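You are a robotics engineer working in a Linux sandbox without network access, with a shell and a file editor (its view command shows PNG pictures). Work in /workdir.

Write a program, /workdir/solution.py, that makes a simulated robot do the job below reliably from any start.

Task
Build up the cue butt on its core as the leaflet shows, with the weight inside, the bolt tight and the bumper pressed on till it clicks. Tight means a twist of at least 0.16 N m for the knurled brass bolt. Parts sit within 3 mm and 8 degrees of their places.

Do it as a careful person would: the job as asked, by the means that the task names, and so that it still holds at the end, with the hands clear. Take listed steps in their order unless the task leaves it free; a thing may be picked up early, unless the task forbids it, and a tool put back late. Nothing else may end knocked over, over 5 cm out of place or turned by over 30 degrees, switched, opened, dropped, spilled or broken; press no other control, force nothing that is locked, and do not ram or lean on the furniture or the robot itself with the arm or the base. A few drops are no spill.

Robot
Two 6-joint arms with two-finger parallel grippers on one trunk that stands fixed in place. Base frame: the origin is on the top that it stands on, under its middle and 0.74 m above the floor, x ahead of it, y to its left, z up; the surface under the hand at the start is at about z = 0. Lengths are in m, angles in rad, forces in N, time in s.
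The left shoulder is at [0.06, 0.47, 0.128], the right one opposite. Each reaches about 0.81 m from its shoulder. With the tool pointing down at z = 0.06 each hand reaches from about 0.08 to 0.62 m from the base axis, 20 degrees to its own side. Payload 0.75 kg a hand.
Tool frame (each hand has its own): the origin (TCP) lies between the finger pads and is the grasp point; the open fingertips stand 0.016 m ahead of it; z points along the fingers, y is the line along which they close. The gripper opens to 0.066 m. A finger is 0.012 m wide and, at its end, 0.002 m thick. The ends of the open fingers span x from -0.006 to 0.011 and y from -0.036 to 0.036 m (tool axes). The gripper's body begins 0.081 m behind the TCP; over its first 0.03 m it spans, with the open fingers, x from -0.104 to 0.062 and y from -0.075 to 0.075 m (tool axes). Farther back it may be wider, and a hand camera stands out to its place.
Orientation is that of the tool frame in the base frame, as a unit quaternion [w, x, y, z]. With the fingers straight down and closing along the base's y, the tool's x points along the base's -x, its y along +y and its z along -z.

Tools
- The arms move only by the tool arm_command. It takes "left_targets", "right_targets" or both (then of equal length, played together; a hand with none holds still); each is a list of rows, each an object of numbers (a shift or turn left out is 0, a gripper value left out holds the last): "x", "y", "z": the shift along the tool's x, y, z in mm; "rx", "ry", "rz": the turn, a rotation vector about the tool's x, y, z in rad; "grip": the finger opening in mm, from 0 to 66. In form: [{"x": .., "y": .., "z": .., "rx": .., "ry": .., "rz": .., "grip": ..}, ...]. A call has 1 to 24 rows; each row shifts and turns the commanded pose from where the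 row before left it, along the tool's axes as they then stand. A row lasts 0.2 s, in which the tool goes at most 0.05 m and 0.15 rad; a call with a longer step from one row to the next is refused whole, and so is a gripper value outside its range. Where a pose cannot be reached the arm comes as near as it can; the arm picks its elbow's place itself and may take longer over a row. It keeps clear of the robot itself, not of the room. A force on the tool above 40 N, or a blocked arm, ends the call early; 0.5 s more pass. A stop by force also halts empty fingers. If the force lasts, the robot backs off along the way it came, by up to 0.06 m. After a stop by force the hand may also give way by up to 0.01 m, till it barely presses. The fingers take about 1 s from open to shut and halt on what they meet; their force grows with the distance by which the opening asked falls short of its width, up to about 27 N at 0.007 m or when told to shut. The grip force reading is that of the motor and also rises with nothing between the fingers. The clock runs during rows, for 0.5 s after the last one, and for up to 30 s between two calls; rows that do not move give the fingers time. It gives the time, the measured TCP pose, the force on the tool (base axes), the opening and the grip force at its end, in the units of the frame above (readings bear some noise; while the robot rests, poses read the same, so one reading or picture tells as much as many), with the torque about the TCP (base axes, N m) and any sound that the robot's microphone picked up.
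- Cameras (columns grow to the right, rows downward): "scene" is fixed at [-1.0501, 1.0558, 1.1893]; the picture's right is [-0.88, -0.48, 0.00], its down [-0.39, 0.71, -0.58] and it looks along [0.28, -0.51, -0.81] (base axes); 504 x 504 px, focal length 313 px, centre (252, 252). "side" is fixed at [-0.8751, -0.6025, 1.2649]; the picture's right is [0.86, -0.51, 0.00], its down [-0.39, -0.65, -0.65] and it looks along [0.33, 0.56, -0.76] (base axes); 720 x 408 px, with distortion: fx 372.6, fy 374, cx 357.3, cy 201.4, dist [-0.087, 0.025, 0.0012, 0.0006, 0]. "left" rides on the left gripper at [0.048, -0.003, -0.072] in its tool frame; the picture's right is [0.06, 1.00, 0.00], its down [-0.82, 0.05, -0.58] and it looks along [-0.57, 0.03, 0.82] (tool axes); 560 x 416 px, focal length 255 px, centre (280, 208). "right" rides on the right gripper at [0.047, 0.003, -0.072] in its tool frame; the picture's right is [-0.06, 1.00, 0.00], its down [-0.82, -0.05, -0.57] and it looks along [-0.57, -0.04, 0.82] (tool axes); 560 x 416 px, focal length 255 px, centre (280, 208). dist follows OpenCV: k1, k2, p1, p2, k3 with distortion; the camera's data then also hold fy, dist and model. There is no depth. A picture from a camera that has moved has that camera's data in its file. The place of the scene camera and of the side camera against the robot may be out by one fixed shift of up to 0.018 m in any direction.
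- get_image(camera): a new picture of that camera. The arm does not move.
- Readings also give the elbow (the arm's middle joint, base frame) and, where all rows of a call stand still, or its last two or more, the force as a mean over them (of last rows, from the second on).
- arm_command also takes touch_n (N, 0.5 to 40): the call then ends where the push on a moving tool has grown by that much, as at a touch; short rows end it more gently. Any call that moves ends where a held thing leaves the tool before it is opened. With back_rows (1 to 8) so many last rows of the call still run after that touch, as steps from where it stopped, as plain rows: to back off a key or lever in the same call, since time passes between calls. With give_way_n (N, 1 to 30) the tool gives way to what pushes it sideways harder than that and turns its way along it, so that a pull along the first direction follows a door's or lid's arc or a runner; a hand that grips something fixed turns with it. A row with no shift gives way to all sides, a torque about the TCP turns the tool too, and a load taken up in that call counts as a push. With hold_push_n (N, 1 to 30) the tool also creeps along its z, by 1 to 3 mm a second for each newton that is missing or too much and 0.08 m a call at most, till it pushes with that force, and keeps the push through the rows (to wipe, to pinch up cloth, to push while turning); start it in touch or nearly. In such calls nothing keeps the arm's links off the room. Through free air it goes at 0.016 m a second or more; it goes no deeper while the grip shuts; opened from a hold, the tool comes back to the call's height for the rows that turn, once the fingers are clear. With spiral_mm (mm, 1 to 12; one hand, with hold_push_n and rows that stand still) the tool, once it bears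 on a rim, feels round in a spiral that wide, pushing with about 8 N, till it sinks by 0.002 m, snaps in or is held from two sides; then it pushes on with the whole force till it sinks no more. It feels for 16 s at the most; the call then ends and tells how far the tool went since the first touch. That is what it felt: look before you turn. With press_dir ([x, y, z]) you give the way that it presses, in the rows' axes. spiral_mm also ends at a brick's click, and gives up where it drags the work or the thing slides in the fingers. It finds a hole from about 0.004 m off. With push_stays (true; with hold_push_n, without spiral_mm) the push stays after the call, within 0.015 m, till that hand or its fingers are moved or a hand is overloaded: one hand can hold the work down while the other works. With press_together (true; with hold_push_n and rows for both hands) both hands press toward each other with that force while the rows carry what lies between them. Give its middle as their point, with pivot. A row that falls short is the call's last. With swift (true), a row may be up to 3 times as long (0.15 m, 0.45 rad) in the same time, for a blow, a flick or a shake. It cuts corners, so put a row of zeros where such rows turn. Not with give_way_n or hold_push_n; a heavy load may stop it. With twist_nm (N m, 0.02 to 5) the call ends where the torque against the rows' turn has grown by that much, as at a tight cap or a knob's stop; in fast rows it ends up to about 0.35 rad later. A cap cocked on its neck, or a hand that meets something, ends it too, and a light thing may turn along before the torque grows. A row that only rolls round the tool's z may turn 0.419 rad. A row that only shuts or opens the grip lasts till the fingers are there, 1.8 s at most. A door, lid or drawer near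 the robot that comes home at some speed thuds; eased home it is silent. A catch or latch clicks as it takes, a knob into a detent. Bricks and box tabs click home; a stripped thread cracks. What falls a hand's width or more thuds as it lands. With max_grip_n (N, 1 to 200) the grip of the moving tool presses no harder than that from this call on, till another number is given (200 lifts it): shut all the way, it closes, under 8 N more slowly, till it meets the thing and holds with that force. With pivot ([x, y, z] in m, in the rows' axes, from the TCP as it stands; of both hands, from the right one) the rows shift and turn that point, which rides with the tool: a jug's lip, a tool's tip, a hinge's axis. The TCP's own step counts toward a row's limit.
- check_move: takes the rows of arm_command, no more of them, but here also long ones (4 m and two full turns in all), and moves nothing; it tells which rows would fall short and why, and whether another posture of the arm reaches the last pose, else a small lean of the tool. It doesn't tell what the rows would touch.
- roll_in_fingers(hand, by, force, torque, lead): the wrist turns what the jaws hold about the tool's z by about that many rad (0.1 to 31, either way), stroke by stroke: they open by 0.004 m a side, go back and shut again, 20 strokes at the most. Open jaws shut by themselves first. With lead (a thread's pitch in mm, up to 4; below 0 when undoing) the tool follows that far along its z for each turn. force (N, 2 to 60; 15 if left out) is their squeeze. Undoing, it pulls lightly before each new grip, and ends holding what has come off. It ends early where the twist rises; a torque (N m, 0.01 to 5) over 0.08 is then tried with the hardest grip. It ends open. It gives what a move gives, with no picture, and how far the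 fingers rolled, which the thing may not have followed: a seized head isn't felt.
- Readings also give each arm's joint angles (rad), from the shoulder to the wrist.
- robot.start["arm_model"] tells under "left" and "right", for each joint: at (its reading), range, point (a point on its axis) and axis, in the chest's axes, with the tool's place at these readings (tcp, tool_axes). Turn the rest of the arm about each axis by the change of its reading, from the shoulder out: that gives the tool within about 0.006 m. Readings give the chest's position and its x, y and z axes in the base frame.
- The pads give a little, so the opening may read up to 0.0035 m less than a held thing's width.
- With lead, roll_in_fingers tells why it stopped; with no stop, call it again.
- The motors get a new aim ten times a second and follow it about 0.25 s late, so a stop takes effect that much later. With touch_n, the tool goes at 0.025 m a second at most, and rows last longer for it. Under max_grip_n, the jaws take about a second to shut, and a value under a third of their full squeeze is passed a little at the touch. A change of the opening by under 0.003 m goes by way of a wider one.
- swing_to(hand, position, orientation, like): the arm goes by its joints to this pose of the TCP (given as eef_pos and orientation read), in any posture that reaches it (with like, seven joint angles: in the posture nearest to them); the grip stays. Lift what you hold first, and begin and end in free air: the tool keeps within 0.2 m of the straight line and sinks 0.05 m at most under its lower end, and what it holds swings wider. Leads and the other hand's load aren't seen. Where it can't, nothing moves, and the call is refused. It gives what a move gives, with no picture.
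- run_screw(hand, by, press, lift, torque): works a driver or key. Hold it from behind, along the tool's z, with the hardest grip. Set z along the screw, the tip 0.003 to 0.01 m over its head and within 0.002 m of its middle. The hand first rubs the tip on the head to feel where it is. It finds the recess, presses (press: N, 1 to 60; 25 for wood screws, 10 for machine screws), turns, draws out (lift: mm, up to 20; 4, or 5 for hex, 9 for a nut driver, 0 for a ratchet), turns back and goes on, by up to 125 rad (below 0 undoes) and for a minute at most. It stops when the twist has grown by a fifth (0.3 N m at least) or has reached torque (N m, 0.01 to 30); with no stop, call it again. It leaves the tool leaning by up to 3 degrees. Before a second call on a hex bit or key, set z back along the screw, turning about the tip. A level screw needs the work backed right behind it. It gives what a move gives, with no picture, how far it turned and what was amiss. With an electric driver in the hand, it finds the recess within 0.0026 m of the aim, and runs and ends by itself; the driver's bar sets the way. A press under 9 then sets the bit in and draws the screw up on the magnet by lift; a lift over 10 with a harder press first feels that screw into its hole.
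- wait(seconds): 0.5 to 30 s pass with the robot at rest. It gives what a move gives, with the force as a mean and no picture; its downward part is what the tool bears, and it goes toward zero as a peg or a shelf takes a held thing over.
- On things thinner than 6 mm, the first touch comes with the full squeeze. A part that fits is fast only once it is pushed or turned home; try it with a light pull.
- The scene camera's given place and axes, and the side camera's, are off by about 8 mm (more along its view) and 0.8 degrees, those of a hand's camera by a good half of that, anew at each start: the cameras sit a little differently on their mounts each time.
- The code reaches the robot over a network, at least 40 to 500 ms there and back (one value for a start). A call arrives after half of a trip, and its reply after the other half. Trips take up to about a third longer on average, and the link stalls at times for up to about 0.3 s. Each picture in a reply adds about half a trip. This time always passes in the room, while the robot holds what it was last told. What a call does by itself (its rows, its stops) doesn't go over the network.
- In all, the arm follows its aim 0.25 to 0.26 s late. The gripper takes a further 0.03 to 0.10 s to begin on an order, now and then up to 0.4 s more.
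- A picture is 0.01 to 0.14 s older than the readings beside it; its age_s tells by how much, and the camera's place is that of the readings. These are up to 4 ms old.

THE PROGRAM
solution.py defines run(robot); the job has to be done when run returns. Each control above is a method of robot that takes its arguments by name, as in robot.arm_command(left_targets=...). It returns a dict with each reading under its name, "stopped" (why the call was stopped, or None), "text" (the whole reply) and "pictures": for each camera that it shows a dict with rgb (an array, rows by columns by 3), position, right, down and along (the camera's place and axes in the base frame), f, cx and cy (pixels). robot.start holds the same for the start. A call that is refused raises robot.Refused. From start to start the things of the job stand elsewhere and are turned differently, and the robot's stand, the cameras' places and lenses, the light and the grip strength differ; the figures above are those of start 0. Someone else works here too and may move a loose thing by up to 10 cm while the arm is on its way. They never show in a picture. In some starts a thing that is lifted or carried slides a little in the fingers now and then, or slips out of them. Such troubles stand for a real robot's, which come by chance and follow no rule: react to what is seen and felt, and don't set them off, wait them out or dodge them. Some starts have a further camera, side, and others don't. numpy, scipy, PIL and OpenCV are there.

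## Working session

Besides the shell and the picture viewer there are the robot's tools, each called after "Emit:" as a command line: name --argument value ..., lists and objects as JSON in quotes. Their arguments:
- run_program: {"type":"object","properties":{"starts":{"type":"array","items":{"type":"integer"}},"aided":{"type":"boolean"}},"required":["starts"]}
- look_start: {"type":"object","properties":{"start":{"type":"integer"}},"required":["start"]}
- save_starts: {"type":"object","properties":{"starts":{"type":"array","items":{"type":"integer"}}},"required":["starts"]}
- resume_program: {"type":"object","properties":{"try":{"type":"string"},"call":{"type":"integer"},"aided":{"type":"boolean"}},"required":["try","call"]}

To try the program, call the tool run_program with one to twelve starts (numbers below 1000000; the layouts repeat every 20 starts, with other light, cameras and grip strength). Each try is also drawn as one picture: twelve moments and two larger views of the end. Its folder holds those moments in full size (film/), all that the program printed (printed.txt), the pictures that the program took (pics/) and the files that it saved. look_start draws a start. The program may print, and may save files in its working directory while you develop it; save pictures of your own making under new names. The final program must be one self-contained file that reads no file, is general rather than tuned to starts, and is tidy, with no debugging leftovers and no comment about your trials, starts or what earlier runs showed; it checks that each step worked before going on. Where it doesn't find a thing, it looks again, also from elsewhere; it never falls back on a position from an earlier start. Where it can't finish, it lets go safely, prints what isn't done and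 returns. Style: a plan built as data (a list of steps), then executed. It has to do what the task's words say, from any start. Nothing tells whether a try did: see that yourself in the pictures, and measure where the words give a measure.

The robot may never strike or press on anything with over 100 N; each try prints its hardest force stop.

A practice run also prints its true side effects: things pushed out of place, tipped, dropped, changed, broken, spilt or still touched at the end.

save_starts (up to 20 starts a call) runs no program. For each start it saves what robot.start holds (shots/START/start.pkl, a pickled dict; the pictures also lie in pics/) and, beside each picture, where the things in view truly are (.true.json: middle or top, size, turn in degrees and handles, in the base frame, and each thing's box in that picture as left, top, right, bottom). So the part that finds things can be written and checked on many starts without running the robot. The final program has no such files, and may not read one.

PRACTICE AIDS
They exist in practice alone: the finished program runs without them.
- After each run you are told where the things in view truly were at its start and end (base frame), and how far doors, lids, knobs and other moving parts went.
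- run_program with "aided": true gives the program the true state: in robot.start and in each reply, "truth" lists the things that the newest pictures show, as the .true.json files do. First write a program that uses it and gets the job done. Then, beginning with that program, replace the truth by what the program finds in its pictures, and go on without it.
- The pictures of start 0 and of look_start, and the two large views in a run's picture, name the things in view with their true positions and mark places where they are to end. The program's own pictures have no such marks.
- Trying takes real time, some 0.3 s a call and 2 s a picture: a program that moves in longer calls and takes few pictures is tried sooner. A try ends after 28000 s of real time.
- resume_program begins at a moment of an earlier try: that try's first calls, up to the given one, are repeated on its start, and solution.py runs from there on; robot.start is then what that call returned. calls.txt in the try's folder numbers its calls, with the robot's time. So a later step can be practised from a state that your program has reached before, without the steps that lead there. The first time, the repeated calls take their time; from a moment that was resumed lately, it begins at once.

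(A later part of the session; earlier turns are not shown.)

Emit:
run_program --starts '[0,1,3,4,5,6,7,8,9,10]' --aided true

```text
start 0: the program ran to its end; ended at 95 s after 76 calls; force stops 0; side effects: none; picture: runs/006_start0/film.png
truly, at the start (base frame, m): butt core holder middle [0.197, -0.026, 0.092], turned -95.0 degrees; black ring middle [0.225, 0.096, 0.02], turned -91.0 degrees; checked ring middle [0.226, 0.159, 0.021], turned -91.0 degrees; black ring middle [0.29, 0.095, 0.02], turned -91.0 degrees; brown burl sleeve middle [0.097, 0.152, 0.025], turned -20.0 degrees; black ring middle [0.221, -0.134, 0.02], turned -91.0 degrees; checked ring middle [0.22, -0.197, 0.021], turned -91.0 degrees; black ring middle [0.286, -0.135, 0.02], turned -91.0 degrees; red ring middle [0.291, 0.158, 0.02], turned -91.0 degrees; white butt cap middle [0.43, -0.309, 0.01], turned 106.0 degrees; steel balance weight middle [0.288, -0.001, 0.029], turned -99.0 degrees; knurled brass bolt middle [0.341, -0.121, 0.022], turned 49.0 degrees; rubber bumper middle [0.294, -0.185, 0.018], turned -103.0 degrees; cue butt board middle [0.273, -0.02, 0.013], turned -91.0 degrees; blue ring middle [0.247, 0.222, 0.02], turned -91.0 degrees; cue butt leaflet middle [0.54, -0.04, 0.133], turned -90.0 degrees
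truly, at the end (base frame, m): butt core holder middle [0.197, -0.026, 0.092], turned -95.0 degrees; black ring middle [0.225, 0.096, 0.02], turned -91.0 degrees; checked ring middle [0.226, 0.159, 0.021], turned -91.0 degrees; black ring middle [0.29, 0.095, 0.02], turned -91.0 degrees; brown burl sleeve middle [0.097, 0.152, 0.025], turned -20.0 degrees; black ring middle [0.221, -0.134, 0.02], turned -91.0 degrees; checked ring middle [0.22, -0.197, 0.021], turned -91.0 degrees; black ring middle [0.286, -0.135, 0.02], turned -91.0 degrees; red ring middle [0.291, 0.158, 0.02], turned -91.0 degrees; white butt cap middle [0.43, -0.309, 0.01], turned 106.0 degrees; steel balance weight middle [0.288, -0.001, 0.029], turned -99.0 degrees; knurled brass bolt middle [0.341, -0.121, 0.022], turned 49.0 degrees; rubber bumper middle [0.294, -0.185, 0.018], turned -103.0 degrees; blue ring middle [0.247, 0.222, 0.02], turned -91.0 degrees
left 0 [-1.5  0.7  0. ]
left 1 [ 1.2 -4.  -0.7] [ 0.9  0.4 -0.9] 5 [  5.2 -19.7  15.2  -7.7  -3.8   2.4   4.8   8.8   5.6   4.6   1.9   6.7]
left 2 [-1.8  2.3  0.1]
left 3 [ 1.2  0.3 -3.2]
left 4 [ 0.6  1.2 -0.2]
left 5 [ 0.5  2.1 -2.7] [-1.1  0.   0.7] 5 [  7.7 -12.7  -5.5 -13.2  -4.    3.    4.8   7.4   5.2   5.7   1.5   6.6]
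left 6 [ 0.1 -2.   5.6]
left 7 [-0.4  2.6  0.1]
left 8 [-1.3 -2.8  1.7]
left 9 [ 0.8  1.3 -3.8]
left 10 [-2.  -1.9  2. ]
right 0 [ 1.8 -0.1 -1. ]
right 1 [-1.2  0.5 -0.7] [ 0.3 -0.   0.3] 5 [-0.2 -5.4  0.2 -3.7 -2.5  0.8  6.2  6.5  8.4  2.9  3.6  5.9]
right 2 [ 0.9 -0.3  0.6]
right 3 [ 0.3 -1.1 -0.6]
right 4 [-1.7 -0.6 -3.6]
right 5 [ 3.  -0.8  5.1] [-0.2  1.6 -1.6] 5 [-3.8 -5.8  3.2  9.9 -1.2 -3.5  6.9  8.4  8.4  6.5  2.5  4.4]
right 6 [-0.3 -2.  -0.9]
right 7 [ 0.4  2.2 -0.8]
right 8 [-0.6  0.7  0.3]
right 9 [ 0.5 -1.4  0.9]
right 10 [-2.9  2.2  0.6]
wall 108 cpu 1 calls 76 sim 95.3

start 1: the program ran to its end; ended at 115 s after 73 calls; force stops 0; side effects: none; picture: runs/006_start1/film.png
truly, at the start (base frame, m): butt core holder middle [0.187, -0.072, 0.092], turned -98.0 degrees; black ring middle [0.118, 0.055, 0.02], turned -90.0 degrees; checked ring middle [0.118, 0.118, 0.021], turned -90.0 degrees; black ring middle [0.183, 0.055, 0.02], turned -90.0 degrees; brown burl sleeve middle [0.239, 0.249, 0.025], turned 24.0 degrees; black ring middle [0.118, -0.175, 0.02], turned -90.0 degrees; checked ring middle [0.118, -0.238, 0.021], turned -90.0 degrees; black ring middle [0.183, -0.175, 0.02], turned -90.0 degrees; red ring middle [0.183, 0.118, 0.02], turned -90.0 degrees; white butt cap middle [0.276, 0.032, 0.015], turned -68.0 degrees; steel balance weight middle [0.291, 0.082, 0.02], turned -81.0 degrees; rubber bumper middle [0.06, -0.091, 0.014], turned 3.0 degrees
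truly, at the end (base frame, m): butt core holder middle [0.187, -0.072, 0.092], turned -98.0 degrees; black ring middle [0.118, 0.055, 0.02], turned -90.0 degrees; checked ring middle [0.118, 0.118, 0.021], turned -90.0 degrees; black ring middle [0.183, 0.055, 0.02], turned -90.0 degrees; brown burl sleeve middle [0.239, 0.249, 0.025], turned 24.0 degrees; black ring middle [0.118, -0.175, 0.02], turned -90.0 degrees; checked ring middle [0.118, -0.238, 0.021], turned -90.0 degrees; black ring middle [0.183, -0.175, 0.02], turned -90.0 degrees; red ring middle [0.183, 0.118, 0.02], turned -90.0 degrees; white butt cap middle [0.276, 0.032, 0.015], turned -68.0 degrees; steel balance weight middle [0.291, 0.082, 0.02], turned -81.0 degrees; rubber bumper middle [0.06, -0.091, 0.014], turned 3.0 degrees; blue ring middle [0.138, 0.181, 0.02], turned -90.0 degrees
left 0 [-2.2 -1.8 -2.1]
left 1 [ 0.4 -1.8 -2.3] [ 0.1  0.2 -0.5] 4 [ 3.4 -4.8 -6.6 -7.5  2.5 -2.7  3.2 10.8  8.3  5.7  2.3  8.3]
left 2 [-2.6  0.4  0.7]
left 3 [-0.5 -0.6 -2. ]
left 4 [ 1.8 -0.2 -2.3]
left 5 [ 3.7 -0.5 -2.2] [-0.6  0.  -0. ] 5 [  8.4 -12.5 -10.2 -14.6   2.4   2.2   3.   10.1   5.8   7.2   1.9   5.9]
left 6 [-2.3 -1.9  7.8]
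left 7 [-0.5  2.  -4.5]
left 8 [-0.2 -1.1  0.7]
left 9 [-0.1  1.5  1.1]
left 10 [-0.7 -3.7  1. ]
right 0 [ 2.6  0.5 -1.8]
right 1 [1.4 2.5 0.8] [ 1.1 -0.8  0. ] 5 [ -3.3 -16.8   9.4   8.3  -3.9   0.2   5.9   8.7   9.6   2.7   1.9   8.5]
right 2 [-3.9 -2.8 -1.4]
right 3 [1.4 2.4 0.3]
right 4 [ 1.5 -2.4 -4.3]
right 5 [-2.4  0.9  2.3] [ 0.3  0.1 -0.1] 3 [-14.9  -7.3  -5.8  14.4   0.6 -12.8   7.8   6.7   7.    3.9   1.9   9.9]
right 6 [ 0.8 -5.9  0.9]
right 7 [-1.4 -1.   2.3]
right 8 [-0.2  3.9 -0.2]
right 9 [-1.   1.8 -3.2]
right 10 [-1.3  4.1  3.9]
wall 122 cpu 1 calls 73 sim 115.3

start 3: the program ran to its end; ended at 85 s after 76 calls; force stops 0; side effects: none; picture: runs/006_start3/film.png
truly, at the start (base frame, m): butt core holder middle [0.075, -0.27, 0.083], turned 178.0 degrees; black ring middle [0.118, 0.205, 0.02], turned -90.0 degrees; checked ring middle [0.118, 0.268, 0.021], turned -90.0 degrees; black ring middle [0.183, 0.205, 0.02], turned -90.0 degrees; brown burl sleeve middle [0.161, 0.047, 0.034], turned 96.0 degrees; black ring middle [0.118, -0.025, 0.02], turned -90.0 degrees; checked ring middle [0.118, -0.088, 0.021], turned -90.0 degrees; black ring middle [0.183, -0.025, 0.02], turned -90.0 degrees; red ring middle [0.183, 0.268, 0.02], turned -90.0 degrees; white butt cap middle [0.238, -0.116, 0.019], turned 167.0 degrees; steel balance weight middle [0.053, 0.182, 0.02], turned 141.0 degrees; knurled brass bolt middle [0.237, 0.086, 0.022], turned -160.0 degrees; rubber bumper middle [0.277, -0.239, 0.009], turned -98.0 degrees; cue butt leaflet middle [0.454, 0.13, 0.133], turned -93.0 degrees; blue ring middle [0.138, 0.331, 0.02], turned -90.0 degrees
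truly, at the end (base frame, m): butt core holder middle [0.075, -0.27, 0.083], turned 178.0 degrees; black ring middle [0.118, 0.205, 0.02], turned -90.0 degrees; checked ring middle [0.118, 0.268, 0.021], turned -90.0 degrees; black ring middle [0.183, 0.205, 0.02], turned -90.0 degrees; brown burl sleeve middle [0.161, 0.047, 0.034], turned 96.0 degrees; black ring middle [0.118, -0.025, 0.02], turned -90.0 degrees; checked ring middle [0.118, -0.088, 0.021], turned -90.0 degrees; black ring middle [0.183, -0.025, 0.02], turned -90.0 degrees; red ring middle [0.183, 0.268, 0.02], turned -90.0 degrees; white butt cap middle [0.238, -0.116, 0.019], turned 167.0 degrees; steel balance weight middle [0.053, 0.182, 0.02], turned 141.0 degrees; knurled brass bolt middle [0.237, 0.086, 0.022], turned -160.0 degrees; rubber bumper middle [0.277, -0.239, 0.009], turned -98.0 degrees; blue ring middle [0.138, 0.331, 0.02], turned -90.0 degrees; cue butt leaflet middle [0.454, 0.13, 0.133], turned -93.0 degrees
left 0 [-0.2 -1.6  0.6]
left 1 [-3.2 -1.  -4.4] [0.3 1.  0.6] 5 [ 13.3  -5.4  -7.9 -10.2   2.7   7.3   4.2   8.3  10.2   5.9   2.6   3.8]
left 2 [-1.4  1.8 -1.6]
left 3 [-0.2 -3.4 -1.7]
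left 4 [ 2.4  1.4 -2.3]
left 5 [4.  4.1 0.7] [ 0.1  1.9 -1.5] 5 [  8.6  -1.3 -27.9 -14.    7.6   7.3   4.1  14.   12.4   6.7   1.6   4.8]
left 6 [-1.6  0.3  5.1]
left 7 [ 2.9  1.8 -0.8]
left 8 [ 2.1 -4.2  1.8]
left 9 [ 0.2  3.1 -0.8]
left 10 [-0.2 -1.7  2.7]
right 0 [-1.4  0.3 -1.5]
right 1 [4.5 3.3 4.4] [ 0.5  1.1 -0.2] 5 [ -6.1 -17.9  13.2   4.9  -4.7  -0.9   5.    7.8   8.2   4.9   2.3   5.8]
right 2 [ 0.8 -4.  -1.8]
right 3 [-1.3 -0.2 -1.3]
right 4 [ 1.9 -0.7 -2.2]
right 5 [ 0.6 -1.3 -0.5] [-0.1  0.3 -1.3] 5 [ -7.6  -7.4 -11.9  14.4   5.4  -4.1   4.8   9.4   6.4   3.    1.8   6. ]
right 6 [-4.3 -0.4  4. ]
right 7 [ 0.8 -2.2 -0.5]
right 8 [ 0.4  0.2 -0.3]
right 9 [ 1.2  2.9 -0.6]
right 10 [-1.2  0.  -0.2]
wall 102 cpu 1 calls 76 sim 84.5

start 4: the program ran to its end; ended at 85 s after 76 calls; force stops 0; side effects: none; picture: runs/006_start4/film.png
truly, at the start (base frame, m): butt core holder middle [0.203, -0.01, 0.092], turned -90.0 degrees; black ring middle [0.168, 0.105, 0.02], turned -90.0 degrees; checked ring middle [0.168, 0.168, 0.021], turned -90.0 degrees; black ring middle [0.233, 0.105, 0.02], turned -90.0 degrees; brown burl sleeve middle [0.056, 0.099, 0.025], turned 73.0 degrees; black ring middle [0.168, -0.125, 0.02], turned -90.0 degrees; checked ring middle [0.168, -0.188, 0.021], turned -90.0 degrees; black ring middle [0.233, -0.125, 0.02], turned -90.0 degrees; red ring middle [0.233, 0.168, 0.02], turned -90.0 degrees; white butt cap middle [0.323, -0.238, 0.015], turned -116.0 degrees; steel balance weight middle [0.261, -0.351, 0.02], turned 107.0 degrees; knurled brass bolt middle [0.302, -0.33, 0.013], turned -142.0 degrees; rubber bumper middle [0.353, -0.039, 0.011], turned 40.0 degrees; cue butt board middle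 [0.218, -0.01, 0.013], turned -90.0 degrees; cue butt leaflet middle [0.466, 0.107, 0.133], turned -91.0 degrees
truly, at the end (base frame, m): butt core holder middle [0.203, -0.01, 0.092], turned -90.0 degrees; black ring middle [0.168, 0.105, 0.02], turned -90.0 degrees; checked ring middle [0.168, 0.168, 0.021], turned -90.0 degrees; black ring middle [0.233, 0.105, 0.02], turned -90.0 degrees; brown burl sleeve middle [0.056, 0.099, 0.025], turned 73.0 degrees; black ring middle [0.168, -0.125, 0.02], turned -90.0 degrees; checked ring middle [0.168, -0.188, 0.021], turned -90.0 degrees; black ring middle [0.233, -0.125, 0.02], turned -90.0 degrees; red ring middle [0.233, 0.168, 0.02], turned -90.0 degrees; white butt cap middle [0.323, -0.238, 0.015], turned -116.0 degrees; steel balance weight middle [0.261, -0.351, 0.02], turned 107.0 degrees; knurled brass bolt middle [0.302, -0.33, 0.013], turned -142.0 degrees; rubber bumper middle [0.353, -0.039, 0.011], turned 40.0 degrees; blue ring middle [0.188, 0.231, 0.02], turned -90.0 degrees; cue butt leaflet middle [0.466, 0.107, 0.133], turned -91.0 degrees
left 0 [-5.  -3.7 -2.4]
left 1 [-2.8 -1.1  3.1] [-0.3 -0.8  0.7] 5 [-7.9  3.7 -9.2 12.2  2.8 -9.6  5.3 12.7 10.   5.3  2.   6.7]
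left 2 [-1.4  1.   2.2]
left 3 [2.3 1.9 1.1]
left 4 [-1.8 -0.8 -1.8]
left 5 [ 1.8  2.  -2.9] [-0.8 -0.6  1. ] 5 [ -2.   13.4 -21.    0.3   9.3  -0.4   5.6  10.8  12.2   3.1   2.2   3.6]
left 6 [1.2 0.7 0. ]
left 7 [-1.9  2.5 -1.5]
left 8 [-1.4 -3.1  5.2]
left 9 [-1.2 -2.3  2.8]
left 10 [-2.2 -3.2 -1.3]
right 0 [ 2.5 -1.7 -2.3]
right 1 [-7.7  2.4  1.5] [ 0.7 -0.4 -0.3] 5 [-4.7 -1.  -1.1  0.  -6.1 -3.   3.9  7.6 10.8  7.8  3.6  5.8]
right 2 [ 2.3  1.5 -2.5]
right 3 [ 0.  -3.5  0.1]
right 4 [-0.6  1.2 -0.7]
right 5 [ 3.2 -1.3 -2.9] [ 1.6 -1.4 -0.3] 5 [ -3.9  -1.3 -13.7   9.   -2.1   0.    4.    9.7  13.    4.8   4.6   6.4]
right 6 [3.7 1.8 2.1]
right 7 [-3.4 -3.1 -0.9]
right 8 [0.6 4.5 3.8]
right 9 [-0.9 -0.1 -1. ]
right 10 [-0.8  2.1  3.2]
wall 107 cpu 1 calls 76 sim 84.9

start 5: the program ran to its end; ended at 85 s after 69 calls; force stops 0; side effects: none; picture: runs/006_start5/film.png
truly, at the start (base frame, m): butt core holder middle [0.21, -0.003, 0.092], turned -90.0 degrees; brown burl sleeve middle [0.138, 0.251, 0.034], turned 30.0 degrees; black ring middle [0.175, -0.118, 0.02], turned -90.0 degrees; checked ring middle [0.174, -0.181, 0.021], turned -90.0 degrees; black ring middle [0.24, -0.118, 0.02], turned -90.0 degrees; white butt cap middle [0.185, -0.348, 0.01], turned -52.0 degrees; steel balance weight middle [0.263, -0.309, 0.02], turned 35.0 degrees; rubber bumper middle [0.304, -0.378, 0.009], turned -45.0 degrees
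truly, at the end (base frame, m): butt core holder middle [0.21, -0.003, 0.092], turned -90.0 degrees; black ring middle [0.176, 0.112, 0.02], turned -90.0 degrees; checked ring middle [0.177, 0.175, 0.021], turned -90.0 degrees; black ring middle [0.241, 0.112, 0.02], turned -90.0 degrees; brown burl sleeve middle [0.138, 0.251, 0.034], turned 30.0 degrees; black ring middle [0.24, -0.118, 0.02], turned -90.0 degrees; red ring middle [0.242, 0.175, 0.02], turned -90.0 degrees; steel balance weight middle [0.263, -0.309, 0.02], turned 35.0 degrees; rubber bumper middle [0.304, -0.378, 0.009], turned -45.0 degrees; blue ring middle [0.197, 0.238, 0.02], turned -90.0 degrees
left 0 [ 1.2 -1.1 -0.7]
left 1 [-0.8 -0.4 -1.7] [-0.4 -0.4  0. ] 5 [ 8.2 -9.9  2.8 -8.7 -4.5  3.   5.2  7.1 10.1  5.7  2.1  4.9]
left 2 [ 0.8  0.8 -3.4]
left 3 [-0.4  0.5 -2.4]
left 4 [ 0.8 -0.9 -2. ]
left 5 [2.9 1.5 1.4] [0.3 0.  0.1] 1 [  8.9 -12.1 -13.1 -14.3  -0.7   5.3   2.3   7.9   3.6   6.8   1.5   6.5]
left 6 [-0.6 -2.1  7.1]
left 7 [0.5 0.4 1.1]
left 8 [0.6 1.3 0.9]
left 9 [ 1.3  1.  -3.6]
left 10 [-0.  -1.4  3.2]
right 0 [-1.2  0.1 -0.3]
right 1 [-2.6  0.8 -0.4] [ 1.9 -2.3  0.6] 5 [-5.8 -5.2  1.1  7.1 -3.3 -2.3  5.4  9.   8.2  1.2  1.5  4.9]
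right 2 [ 0.8 -0.3 -1.7]
right 3 [-0.6 -0.5 -1.1]
right 4 [ 1.1  0.1 -0.6]
right 5 [ 2.6 -0.7 -0.8] [-0.1  0.2 -0.1] 2 [-4.  -9.4 -6.1 13.5 -4.  -4.6  2.5  9.7  6.1  2.7  1.5  7.8]
right 6 [-0.6  2.2  5.3]
right 7 [-0.5 -0.4 -0.5]
right 8 [ 0.2 -0.5  1.1]
right 9 [-1.2 -1.   0.4]
right 10 [0.3 1.7 1. ]
wall 105 cpu 1 calls 69 sim 84.6

start 6: the program ran to its end; ended at 85 s after 73 calls; force stops 0; side effects: none; picture: runs/006_start6/film.png
truly, at the start (base frame, m): butt core holder middle [0.158, 0.082, 0.092], turned -90.0 degrees; black ring middle [0.123, 0.197, 0.02], turned -90.0 degrees; checked ring middle [0.124, 0.26, 0.021], turned -90.0 degrees; black ring middle [0.188, 0.197, 0.02], turned -90.0 degrees; brown burl sleeve middle [0.167, 0.38, 0.025], turned 134.0 degrees; black ring middle [0.122, -0.033, 0.02], turned -90.0 degrees; checked ring middle [0.122, -0.096, 0.021], turned -90.0 degrees; black ring middle [0.187, -0.033, 0.02], turned -90.0 degrees; red ring middle [0.189, 0.26, 0.02], turned -90.0 degrees; white butt cap middle [0.233, -0.183, 0.019], turned -47.0 degrees; steel balance weight middle [0.262, 0.079, 0.029], turned 124.0 degrees; knurled brass bolt middle [0.257, -0.098, 0.022], turned -44.0 degrees; rubber bumper middle [0.316, -0.146, 0.009], turned -45.0 degrees; cue butt leaflet middle [0.442, 0.158, 0.133], turned -100.0 degrees; cue butt board middle [0.173, 0.082, 0.013], turned -90.0 degrees; blue ring middle [0.144, 0.323, 0.02], turned -90.0 degrees
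truly, at the end (base frame, m): butt core holder middle [0.158, 0.082, 0.092], turned -90.0 degrees; black ring middle [0.123, 0.197, 0.02], turned -90.0 degrees; checked ring middle [0.124, 0.26, 0.021], turned -90.0 degrees; black ring middle [0.188, 0.197, 0.02], turned -90.0 degrees; brown burl sleeve middle [0.167, 0.38, 0.025], turned 134.0 degrees; black ring middle [0.122, -0.033, 0.02], turned -90.0 degrees; checked ring middle [0.122, -0.096, 0.021], turned -90.0 degrees; black ring middle [0.187, -0.033, 0.02], turned -90.0 degrees; red ring middle [0.189, 0.26, 0.02], turned -90.0 degrees; white butt cap middle [0.233, -0.183, 0.019], turned -47.0 degrees; steel balance weight middle [0.262, 0.079, 0.029], turned 124.0 degrees; knurled brass bolt middle [0.257, -0.098, 0.022], turned -44.0 degrees; rubber bumper middle [0.316, -0.146, 0.009], turned -45.0 degrees; blue ring middle [0.144, 0.323, 0.02], turned -90.0 degrees; cue butt leaflet middle [0.442, 0.158, 0.133], turned -100.0 degrees
left 0 [-1.3 -1.3 -1.5]
left 1 [-2.8 -3.3  1.4] [-0.3  1.2 -0.6] 5 [-3.   5.6 -8.7  3.6  5.1 -4.   5.6 10.9  7.4  1.5  4.1  5.8]
left 2 [-1.5 -0.8  1. ]
left 3 [0.4 0.8 0.8]
left 4 [-1.1  0.5 -2. ]
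left 5 [ 3.3  1.8 -0.9] [0.3 0.2 0.4] 2 [ 4.   1.3 -5.2 -7.   0.6  3.   6.5  9.7  6.9  1.9  1.5  9.5]
left 6 [0.7 1.8 2.4]
left 7 [ 0.3  0.1 -0.3]
left 8 [-2.5 -0.7 -0.3]
left 9 [-2.3 -1.2 -0.6]
left 10 [-0.4 -1.5 -0.4]
right 0 [-2.   2.1 -1.2]
right 1 [-1.6  2.7  1.4] [ 0.9 -0.2 -0.2] 5 [-0.1  3.1 -6.1 -2.3  4.3  0.4  3.9  8.8 12.4  1.6  3.5  5.5]
right 2 [-0.7 -0.1 -1.1]
right 3 [-0.1 -0.4 -0.9]
right 4 [ 0.7  0.  -1.7]
right 5 [ 0.5 -0.1  1.6] [-0.3  1.  -0.3] 5 [ -6.7  -0.2 -10.7  12.3   5.9  -5.9   3.5   9.1  12.7   4.5   1.5   3.7]
right 6 [-0.5 -0.6  0.9]
right 7 [ 0.2 -0.4 -2.3]
right 8 [0.7 0.5 3.6]
right 9 [0.  0.8 1.3]
right 10 [-1.7  2.7  0. ]
wall 110 cpu 1 calls 73 sim 85.0

start 7: the program ran to its end; ended at 100 s after 74 calls; force stops 0; side effects: none; picture: runs/006_start7/film.png
truly, at the start (base frame, m): butt core holder middle [0.153, 0.09, 0.092], turned -90.0 degrees; black ring middle [0.118, 0.205, 0.02], turned -90.0 degrees; checked ring middle [0.118, 0.268, 0.021], turned -90.0 degrees; black ring middle [0.183, 0.205, 0.02], turned -90.0 degrees; brown burl sleeve middle [0.185, 0.336, 0.034], turned 66.0 degrees; black ring middle [0.118, -0.025, 0.02], turned -90.0 degrees; checked ring middle [0.118, -0.088, 0.021], turned -90.0 degrees; black ring middle [0.183, -0.025, 0.02], turned -90.0 degrees; red ring middle [0.183, 0.268, 0.02], turned -90.0 degrees; white butt cap middle [0.091, -0.236, 0.01], turned -6.0 degrees; steel balance weight middle [-0.074, -0.025, 0.02], turned 175.0 degrees; knurled brass bolt middle [0.058, -0.125, 0.013], turned -147.0 degrees; rubber bumper middle [0.27, -0.173, 0.014], turned 44.0 degrees; cue butt leaflet middle [0.422, 0.131, 0.133], turned -99.0 degrees; cue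 butt board middle [0.168, 0.09, 0.013], turned -90.0 degrees
truly, at the end (base frame, m): butt core holder middle [0.153, 0.09, 0.092], turned -90.0 degrees; black ring middle [0.118, 0.205, 0.02], turned -90.0 degrees; checked ring middle [0.118, 0.268, 0.021], turned -90.0 degrees; black ring middle [0.183, 0.205, 0.02], turned -90.0 degrees; brown burl sleeve middle [0.185, 0.336, 0.034], turned 66.0 degrees; black ring middle [0.118, -0.025, 0.02], turned -90.0 degrees; checked ring middle [0.118, -0.088, 0.021], turned -90.0 degrees; black ring middle [0.183, -0.025, 0.02], turned -90.0 degrees; red ring middle [0.183, 0.268, 0.02], turned -90.0 degrees; white butt cap middle [0.091, -0.236, 0.01], turned -6.0 degrees; steel balance weight middle [-0.074, -0.025, 0.02], turned 175.0 degrees; knurled brass bolt middle [0.058, -0.125, 0.013], turned -147.0 degrees; rubber bumper middle [0.27, -0.173, 0.014], turned 44.0 degrees; blue ring middle [0.138, 0.331, 0.02], turned -90.0 degrees; cue butt leaflet middle [0.422, 0.131, 0.133], turned -99.0 degrees
left 0 [-0.9 -1.7 -0.2]
left 1 [-2.2 -0.6  2. ] [-0.1  0.4  0.3] 5 [-3.1  2.9 -7.8  5.1 -0.  -3.2  6.3 10.6  7.8  4.9  2.4  6.3]
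left 2 [ 0.6 -1.   2. ]
left 3 [-0.7  0.2 -0.5]
left 4 [-0.6  0.3 -2.3]
left 5 [ 3.5  0.8 -0.2] [-0.7 -0.5  0.4] 5 [  2.1   1.2 -10.4  -4.4   1.4   0.1   5.3   8.8   7.8   2.5   1.5   5.3]
left 6 [1.6 1.7 2.8]
left 7 [-0.8 -0.2 -2.8]
left 8 [-0.2 -1.8  2.4]
left 9 [-1.6 -1.   3.6]
left 10 [-0.2 -2.2  1. ]
right 0 [-1.7 -0.1 -1. ]
right 1 [-1.5  4.6  2.6] [ 0.2 -0.2  0.3] 3 [-4.8 -9.9  8.9 -1.4 -5.1 -1.4  4.6  8.7  5.3  4.2  1.6  4.5]
right 2 [ 0.6 -2.2  1.6]
right 3 [ 0.  -0.3 -0.6]
right 4 [ 0.9  0.3 -2.3]
right 5 [ 1.9 -1.2  0.5] [ 1.1  0.5 -0.5] 5 [-2.2 -7.7  7.3 12.  -4.6 -2.4  4.5  9.4  8.9  6.5  2.8  4.3]
right 6 [-3.   0.7  0.1]
right 7 [-0.9  0.1 -0.4]
right 8 [1.  0.5 0.5]
right 9 [-0.2 -0.3 -0.3]
right 10 [-2.9  2.8  2.6]
wall 120 cpu 1 calls 74 sim 100.3

start 8: the program ran to its end; ended at 93 s after 71 calls; force stops 0; side effects: none; picture: runs/006_start8/film.png
truly, at the start (base frame, m): butt core holder middle [0.308, 0.039, 0.092], turned -92.0 degrees; black ring middle [0.277, 0.156, 0.02], turned -92.0 degrees; checked ring middle [0.28, 0.219, 0.021], turned -92.0 degrees; black ring middle [0.342, 0.153, 0.02], turned -92.0 degrees; brown burl sleeve middle [0.389, 0.344, 0.016], turned -1.0 degrees; black ring middle [0.269, -0.074, 0.02], turned -92.0 degrees; checked ring middle [0.267, -0.137, 0.021], turned -92.0 degrees; black ring middle [0.334, -0.077, 0.02], turned -92.0 degrees; red ring middle [0.345, 0.216, 0.02], turned -92.0 degrees; white butt cap middle [0.085, -0.065, 0.01], turned 13.0 degrees; steel balance weight middle [0.143, 0.086, 0.02], turned 94.0 degrees; knurled brass bolt middle [0.403, -0.269, 0.013], turned 115.0 degrees; rubber bumper middle [0.39, -0.105, 0.019], turned -118.0 degrees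; cue butt board middle [0.323, 0.039, 0.013], turned -92.0 degrees; blue ring middle [0.302, 0.281, 0.02], turned -92.0 degrees; cue butt leaflet middle [0.58, 0.045, 0.133], turned -97.0 degrees
truly, at the end (base frame, m): butt core holder middle [0.308, 0.039, 0.092], turned -92.0 degrees; black ring middle [0.277, 0.156, 0.02], turned -92.0 degrees; checked ring middle [0.28, 0.219, 0.021], turned -92.0 degrees; black ring middle [0.342, 0.153, 0.02], turned -92.0 degrees; brown burl sleeve middle [0.389, 0.344, 0.016], turned -1.0 degrees; black ring middle [0.269, -0.074, 0.02], turned -92.0 degrees; checked ring middle [0.267, -0.137, 0.021], turned -92.0 degrees; black ring middle [0.334, -0.077, 0.02], turned -92.0 degrees; red ring middle [0.345, 0.216, 0.02], turned -92.0 degrees; white butt cap middle [0.085, -0.065, 0.01], turned 13.0 degrees; steel balance weight middle [0.143, 0.086, 0.02], turned 94.0 degrees; knurled brass bolt middle [0.403, -0.269, 0.013], turned 115.0 degrees; rubber bumper middle [0.39, -0.105, 0.019], turned -118.0 degrees; blue ring middle [0.302, 0.281, 0.02], turned -92.0 degrees
left 0 [-0.1  0.3 -0.2]
left 1 [-5.3 -3.1  3. ] [ 0.3 -0.2  0.2] 3 [ 2.9  1.9 -4.9  1.5  2.3  3.4  5.2  8.6 13.1  2.5  4.7  8.9]
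left 2 [ 1.4 -0.6 -1.4]
left 3 [-0.9  2.2 -0.8]
left 4 [ 1.6 -0.3 -1.5]
left 5 [7.3 4.3 3.6] [ 0.4 -0.6  0.2] 5 [ 1.8  0.7 -2.3 -8.5 -0.1  3.5  4.7  9.8  6.7  1.2  2.6  6.4]
left 6 [-0.3 -0.9  2.8]
left 7 [-0.5 -0.3 -1.2]
left 8 [ 0.   0.4 -1.2]
left 9 [-1.5  0.3  0.4]
left 10 [-0.4 -2.3  1.6]
right 0 [0.5 3.2 1.3]
right 1 [-1.4  0.1  2.6] [ 0.5  0.9 -0.5] 5 [-0.9 -3.6  6.8 -1.  -1.7  0.9  3.4  9.   7.8  2.3  3.2  5.4]
right 2 [-1.1  0.8 -2. ]
right 3 [ 2.5 -1.2 -0.7]
right 4 [ 0.1 -1.4 -1.9]
right 5 [ 1.4 -3.2 -0.7] [ 0.3 -0.   0.4] 2 [ -3.1   5.2 -18.2  14.1   6.6   0.2   3.4  12.2  10.5   5.9   3.8   6.5]
right 6 [-1.1  0.5  4.9]
right 7 [ 1.6  2.8 -3. ]
right 8 [ 2.8  0.4 -0.7]
right 9 [-1.1  0.7 -1.8]
right 10 [-3.5  0.9 -0.6]
wall 102 cpu 1 calls 71 sim 93.3

start 9: the program ran to its end; ended at 87 s after 75 calls; force stops 0; side effects: none; picture: runs/006_start9/film.png
truly, at the start (base frame, m): butt core holder middle [0.153, 0.09, 0.092], turned -90.0 degrees; black ring middle [0.118, 0.205, 0.02], turned -90.0 degrees; checked ring middle [0.118, 0.268, 0.021], turned -90.0 degrees; black ring middle [0.183, 0.205, 0.02], turned -90.0 degrees; brown burl sleeve middle [0.017, 0.109, 0.025], turned 1.0 degrees; black ring middle [0.118, -0.025, 0.02], turned -90.0 degrees; checked ring middle [0.118, -0.088, 0.021], turned -90.0 degrees; black ring middle [0.183, -0.025, 0.02], turned -90.0 degrees; red ring middle [0.183, 0.268, 0.02], turned -90.0 degrees; white butt cap middle [0.137, -0.245, 0.01], turned -66.0 degrees; steel balance weight middle [0.269, 0.138, 0.02], turned 132.0 degrees; knurled brass bolt middle [0.245, 0.081, 0.022], turned 108.0 degrees; rubber bumper middle [0.029, -0.192, 0.009], turned -105.0 degrees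; cue butt leaflet middle [0.422, -0.025, 0.133], turned -89.0 degrees; cue butt board middle [0.168, 0.09, 0.013], turned -90.0 degrees; blue ring middle [0.138, 0.331, 0.02], turned -90.0 degrees
truly, at the end (base frame, m): butt core holder middle [0.153, 0.09, 0.092], turned -90.0 degrees; black ring middle [0.118, 0.205, 0.02], turned -90.0 degrees; checked ring middle [0.118, 0.268, 0.021], turned -90.0 degrees; black ring middle [0.183, 0.205, 0.02], turned -90.0 degrees; brown burl sleeve middle [0.017, 0.109, 0.025], turned 1.0 degrees; black ring middle [0.118, -0.025, 0.02], turned -90.0 degrees; checked ring middle [0.118, -0.088, 0.021], turned -90.0 degrees; black ring middle [0.183, -0.025, 0.02], turned -90.0 degrees; red ring middle [0.183, 0.268, 0.02], turned -90.0 degrees; white butt cap middle [0.137, -0.245, 0.01], turned -66.0 degrees; steel balance weight middle [0.269, 0.138, 0.02], turned 132.0 degrees; knurled brass bolt middle [0.245, 0.081, 0.022], turned 108.0 degrees; rubber bumper middle [0.029, -0.192, 0.009], turned -105.0 degrees; blue ring middle [0.138, 0.331, 0.02], turned -90.0 degrees
left 0 [-3.9 -0.5  0. ]
left 1 [-3.5 -5.6  0.1] [ 0.2  1.1 -0.1] 5 [  0.1   7.2 -15.6   3.9   3.3   3.8   4.6  13.2  14.2   3.9   2.8   5.4]
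left 2 [-1.1 -0.7  0.1]
left 3 [-0.3  0.   0.6]
left 4 [ 0.7 -1.  -2.3]
left 5 [ 4.3 -1.3 -1.7] [ 1.4  0.6 -0.8] 5 [  0.6   5.7 -19.   -5.5  11.5   2.4   5.7  11.6  13.7   4.    4.9   6.7]
left 6 [-1.3  2.1  3.9]
left 7 [ 1.1  0.3 -3.1]
left 8 [-0.  -2.9  2.5]
left 9 [-2.7 -0.1  0.5]
left 10 [-1.5 -2.3  1.1]
right 0 [-2.8  0.6 -3.7]
right 1 [0.5 1.4 1.7] [ 0.2 -0.1 -0.2] 4 [ 1.8 -3.3 -3.7 -3.   1.4  0.6  4.4 10.6  9.4  1.2  1.5  6. ]
right 2 [-0.6 -1.1  2. ]
right 3 [-1.3  0.6 -1.2]
right 4 [ 0.3  0.1 -1.2]
right 5 [ 3.1 -1.9  1.2] [0.6 0.7 1.1] 5 [-2.6 -3.4 -0.1  6.3 -3.9 -2.9  4.9 12.8  5.8  1.5  2.8  5.9]
right 6 [ 1.6 -2.4  2.8]
right 7 [-2.   4.2 -0.9]
right 8 [-0.3  1.3 -1.8]
right 9 [-0.6  1.4  1.6]
right 10 [ 0.1  2.1 -0.9]
wall 97 cpu 1 calls 75 sim 86.7

start 10: the program ran to its end; ended at 119 s after 71 calls; force stops 0; side effects: none; picture: runs/006_start10/film.png
truly, at the start (base frame, m): butt core holder middle [0.262, 0.053, 0.092], turned 168.0 degrees; black ring middle [0.268, 0.159, 0.02], turned -90.0 degrees; checked ring middle [0.268, 0.222, 0.021], turned -90.0 degrees; black ring middle [0.333, 0.159, 0.02], turned -90.0 degrees; brown burl sleeve middle [0.402, 0.009, 0.034], turned -145.0 degrees; black ring middle [0.269, -0.071, 0.02], turned -90.0 degrees; checked ring middle [0.269, -0.134, 0.021], turned -90.0 degrees; black ring middle [0.334, -0.071, 0.02], turned -90.0 degrees; red ring middle [0.333, 0.222, 0.02], turned -90.0 degrees; white butt cap middle [0.409, -0.214, 0.019], turned 12.0 degrees; steel balance weight middle [0.366, -0.27, 0.02], turned 95.0 degrees; knurled brass bolt middle [0.375, -0.239, 0.01], turned 33.0 degrees; rubber bumper middle [0.396, -0.162, 0.018], turned 178.0 degrees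; cue butt board middle [0.318, 0.044, 0.013], turned -90.0 degrees; cue butt leaflet middle [0.558, -0.028, 0.133], turned -85.0 degrees; blue ring middle [0.288, 0.285, 0.02], turned -90.0 degrees
truly, at the end (base frame, m): butt core holder middle [0.262, 0.053, 0.092], turned 168.0 degrees; black ring middle [0.268, 0.159, 0.02], turned -90.0 degrees; checked ring middle [0.268, 0.222, 0.021], turned -90.0 degrees; black ring middle [0.333, 0.159, 0.02], turned -90.0 degrees; brown burl sleeve middle [0.402, 0.009, 0.034], turned -145.0 degrees; black ring middle [0.269, -0.071, 0.02], turned -90.0 degrees; checked ring middle [0.269, -0.134, 0.021], turned -90.0 degrees; black ring middle [0.334, -0.071, 0.02], turned -90.0 degrees; red ring middle [0.333, 0.222, 0.02], turned -90.0 degrees; white butt cap middle [0.409, -0.214, 0.019], turned 12.0 degrees; steel balance weight middle [0.366, -0.27, 0.02], turned 95.0 degrees; knurled brass bolt middle [0.375, -0.239, 0.01], turned 33.0 degrees; rubber bumper middle [0.396, -0.162, 0.018], turned 178.0 degrees; blue ring middle [0.288, 0.285, 0.02], turned -90.0 degrees
left 0 [-1.9 -1.3  3.8]
left 1 [-2.8 -2.8  2.6] [0.3 0.1 0.2] 3 [ -2.5   7.6 -10.5   4.6   1.7  -2.9   4.    9.3   8.7   3.1   1.5   7.1]
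left 2 [-0.9  0.1  0.6]
left 3 [ 0.2 -0.7 -0.7]
left 4 [ 0.6 -2.4 -2.6]
left 5 [ 0.4  0.5 -0.6] [-0.7  0.3  1. ] 5 [  3.8   7.  -24.8  -4.8   7.4   3.4   4.2  11.2  14.1   2.5   3.5   6.4]
left 6 [1.2 0.7 5.8]
left 7 [-0.1 -1.3 -2.9]
left 8 [ 3.  -0.8  4.3]
left 9 [-1.5 -0.2  0. ]
left 10 [-1.1 -2.7 -1.7]
right 0 [-0.3 -0.8 -0.3]
right 1 [-1.4  2.3  1.4] [ 0.   0.1 -0.8] 2 [ 1.1 -5.8  4.3 -1.9 -4.2  3.   5.8  9.6 10.4  5.1  2.6  6.5]
right 2 [ 1.5 -0.2  1.6]
right 3 [-1.9 -1.2 -2.6]
right 4 [ 1.  -1.1 -1.8]
right 5 [ 1.2 -1.7  1.6] [ 0.   0.6 -0.1] 5 [-3.5  0.1  2.9  7.8 -4.8 -3.5  3.1  8.1  9.2  2.5  2.6  4.2]
right 6 [-1.6  0.6 -0.2]
right 7 [ 0.1 -1.2 -0.8]
right 8 [ 0.5  0.1 -1. ]
right 9 [-1.2 -0.1 -0.7]
right 10 [-0.5  1.8  2.3]
wall 114 cpu 1 calls 71 sim 118.4
```

```bash
cd /workdir; ls; ls runs; ls -la runs/006_start0 | head -20; for d in runs/006_*; do stat -c '%n %y' $d/printed.txt; done; wc src/* dev/* tools/*
```

```text
dev
pics
runs
shots
solution.py
src
start0
tools
v
002_start2
003_start2
004_start2
005_start2
006_start0
006_start1
006_start10
006_start3
006_start4
006_start5
006_start6
006_start7
006_start8
006_start9
total 1356
drwxr-xr-x  4 agent agent    4096 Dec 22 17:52 .
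drwxr-xr-x 16 agent agent    4096 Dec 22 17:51 ..
-rw-r--r--  1 agent agent    1607 Jan  1  1970 calls.txt
drwxr-xr-x  2 agent agent    4096 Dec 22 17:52 film
-rw-r--r--  1 agent agent 1034591 Jan  1  1970 film.png
-rw-r--r--  1 agent agent  309986 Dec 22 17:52 log.pkl
drwxr-xr-x  2 agent agent    4096 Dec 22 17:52 pics
-rw-r--r--  1 agent agent     922 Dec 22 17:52 printed.txt
-rw-r--r--  1 agent agent   15345 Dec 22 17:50 solution.py
runs/006_start0/printed.txt 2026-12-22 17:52:32.881209177 +0000
runs/006_start1/printed.txt 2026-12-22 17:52:50.365208391 +0000
runs/006_start10/printed.txt 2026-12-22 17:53:12.177207412 +0000
runs/006_start3/printed.txt 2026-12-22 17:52:28.738115961 +0000
runs/006_start4/printed.txt 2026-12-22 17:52:04.893210433 +0000
runs/006_start5/printed.txt 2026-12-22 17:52:01.094417046 +0000
runs/006_start6/printed.txt 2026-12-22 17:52:06.066163177 +0000
runs/006_start7/printed.txt 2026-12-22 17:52:15.341209964 +0000
runs/006_start8/printed.txt 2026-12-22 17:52:31.821209224 +0000
runs/006_start9/printed.txt 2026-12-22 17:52:56.557208113 +0000
  127   470  3500 src/10_geometry.py
  178  1077  9037 src/20_arm.py
   27    55  1127 dev/e1.py
   39    87  1790 dev/e2.py
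   27    74  1519 dev/e3.py
   61   209  3451 dev/explib.py
   28   165  1289 dev/rec.py
   14    36   753 tools/a1.py
    7    28   458 tools/a2.py
   13    61   792 tools/a3.py
    8    37   373 tools/all.py
   70   205  4627 tools/cal.py
   28   120  1764 tools/cal2.py
   42   142  2661 tools/fing.py
   10    19   442 tools/mont.py
    6    25   449 tools/ov.py
   34   113  2327 tools/prof.py
   12    58   802 tools/sheet.py
  731  2981 37161 total
```

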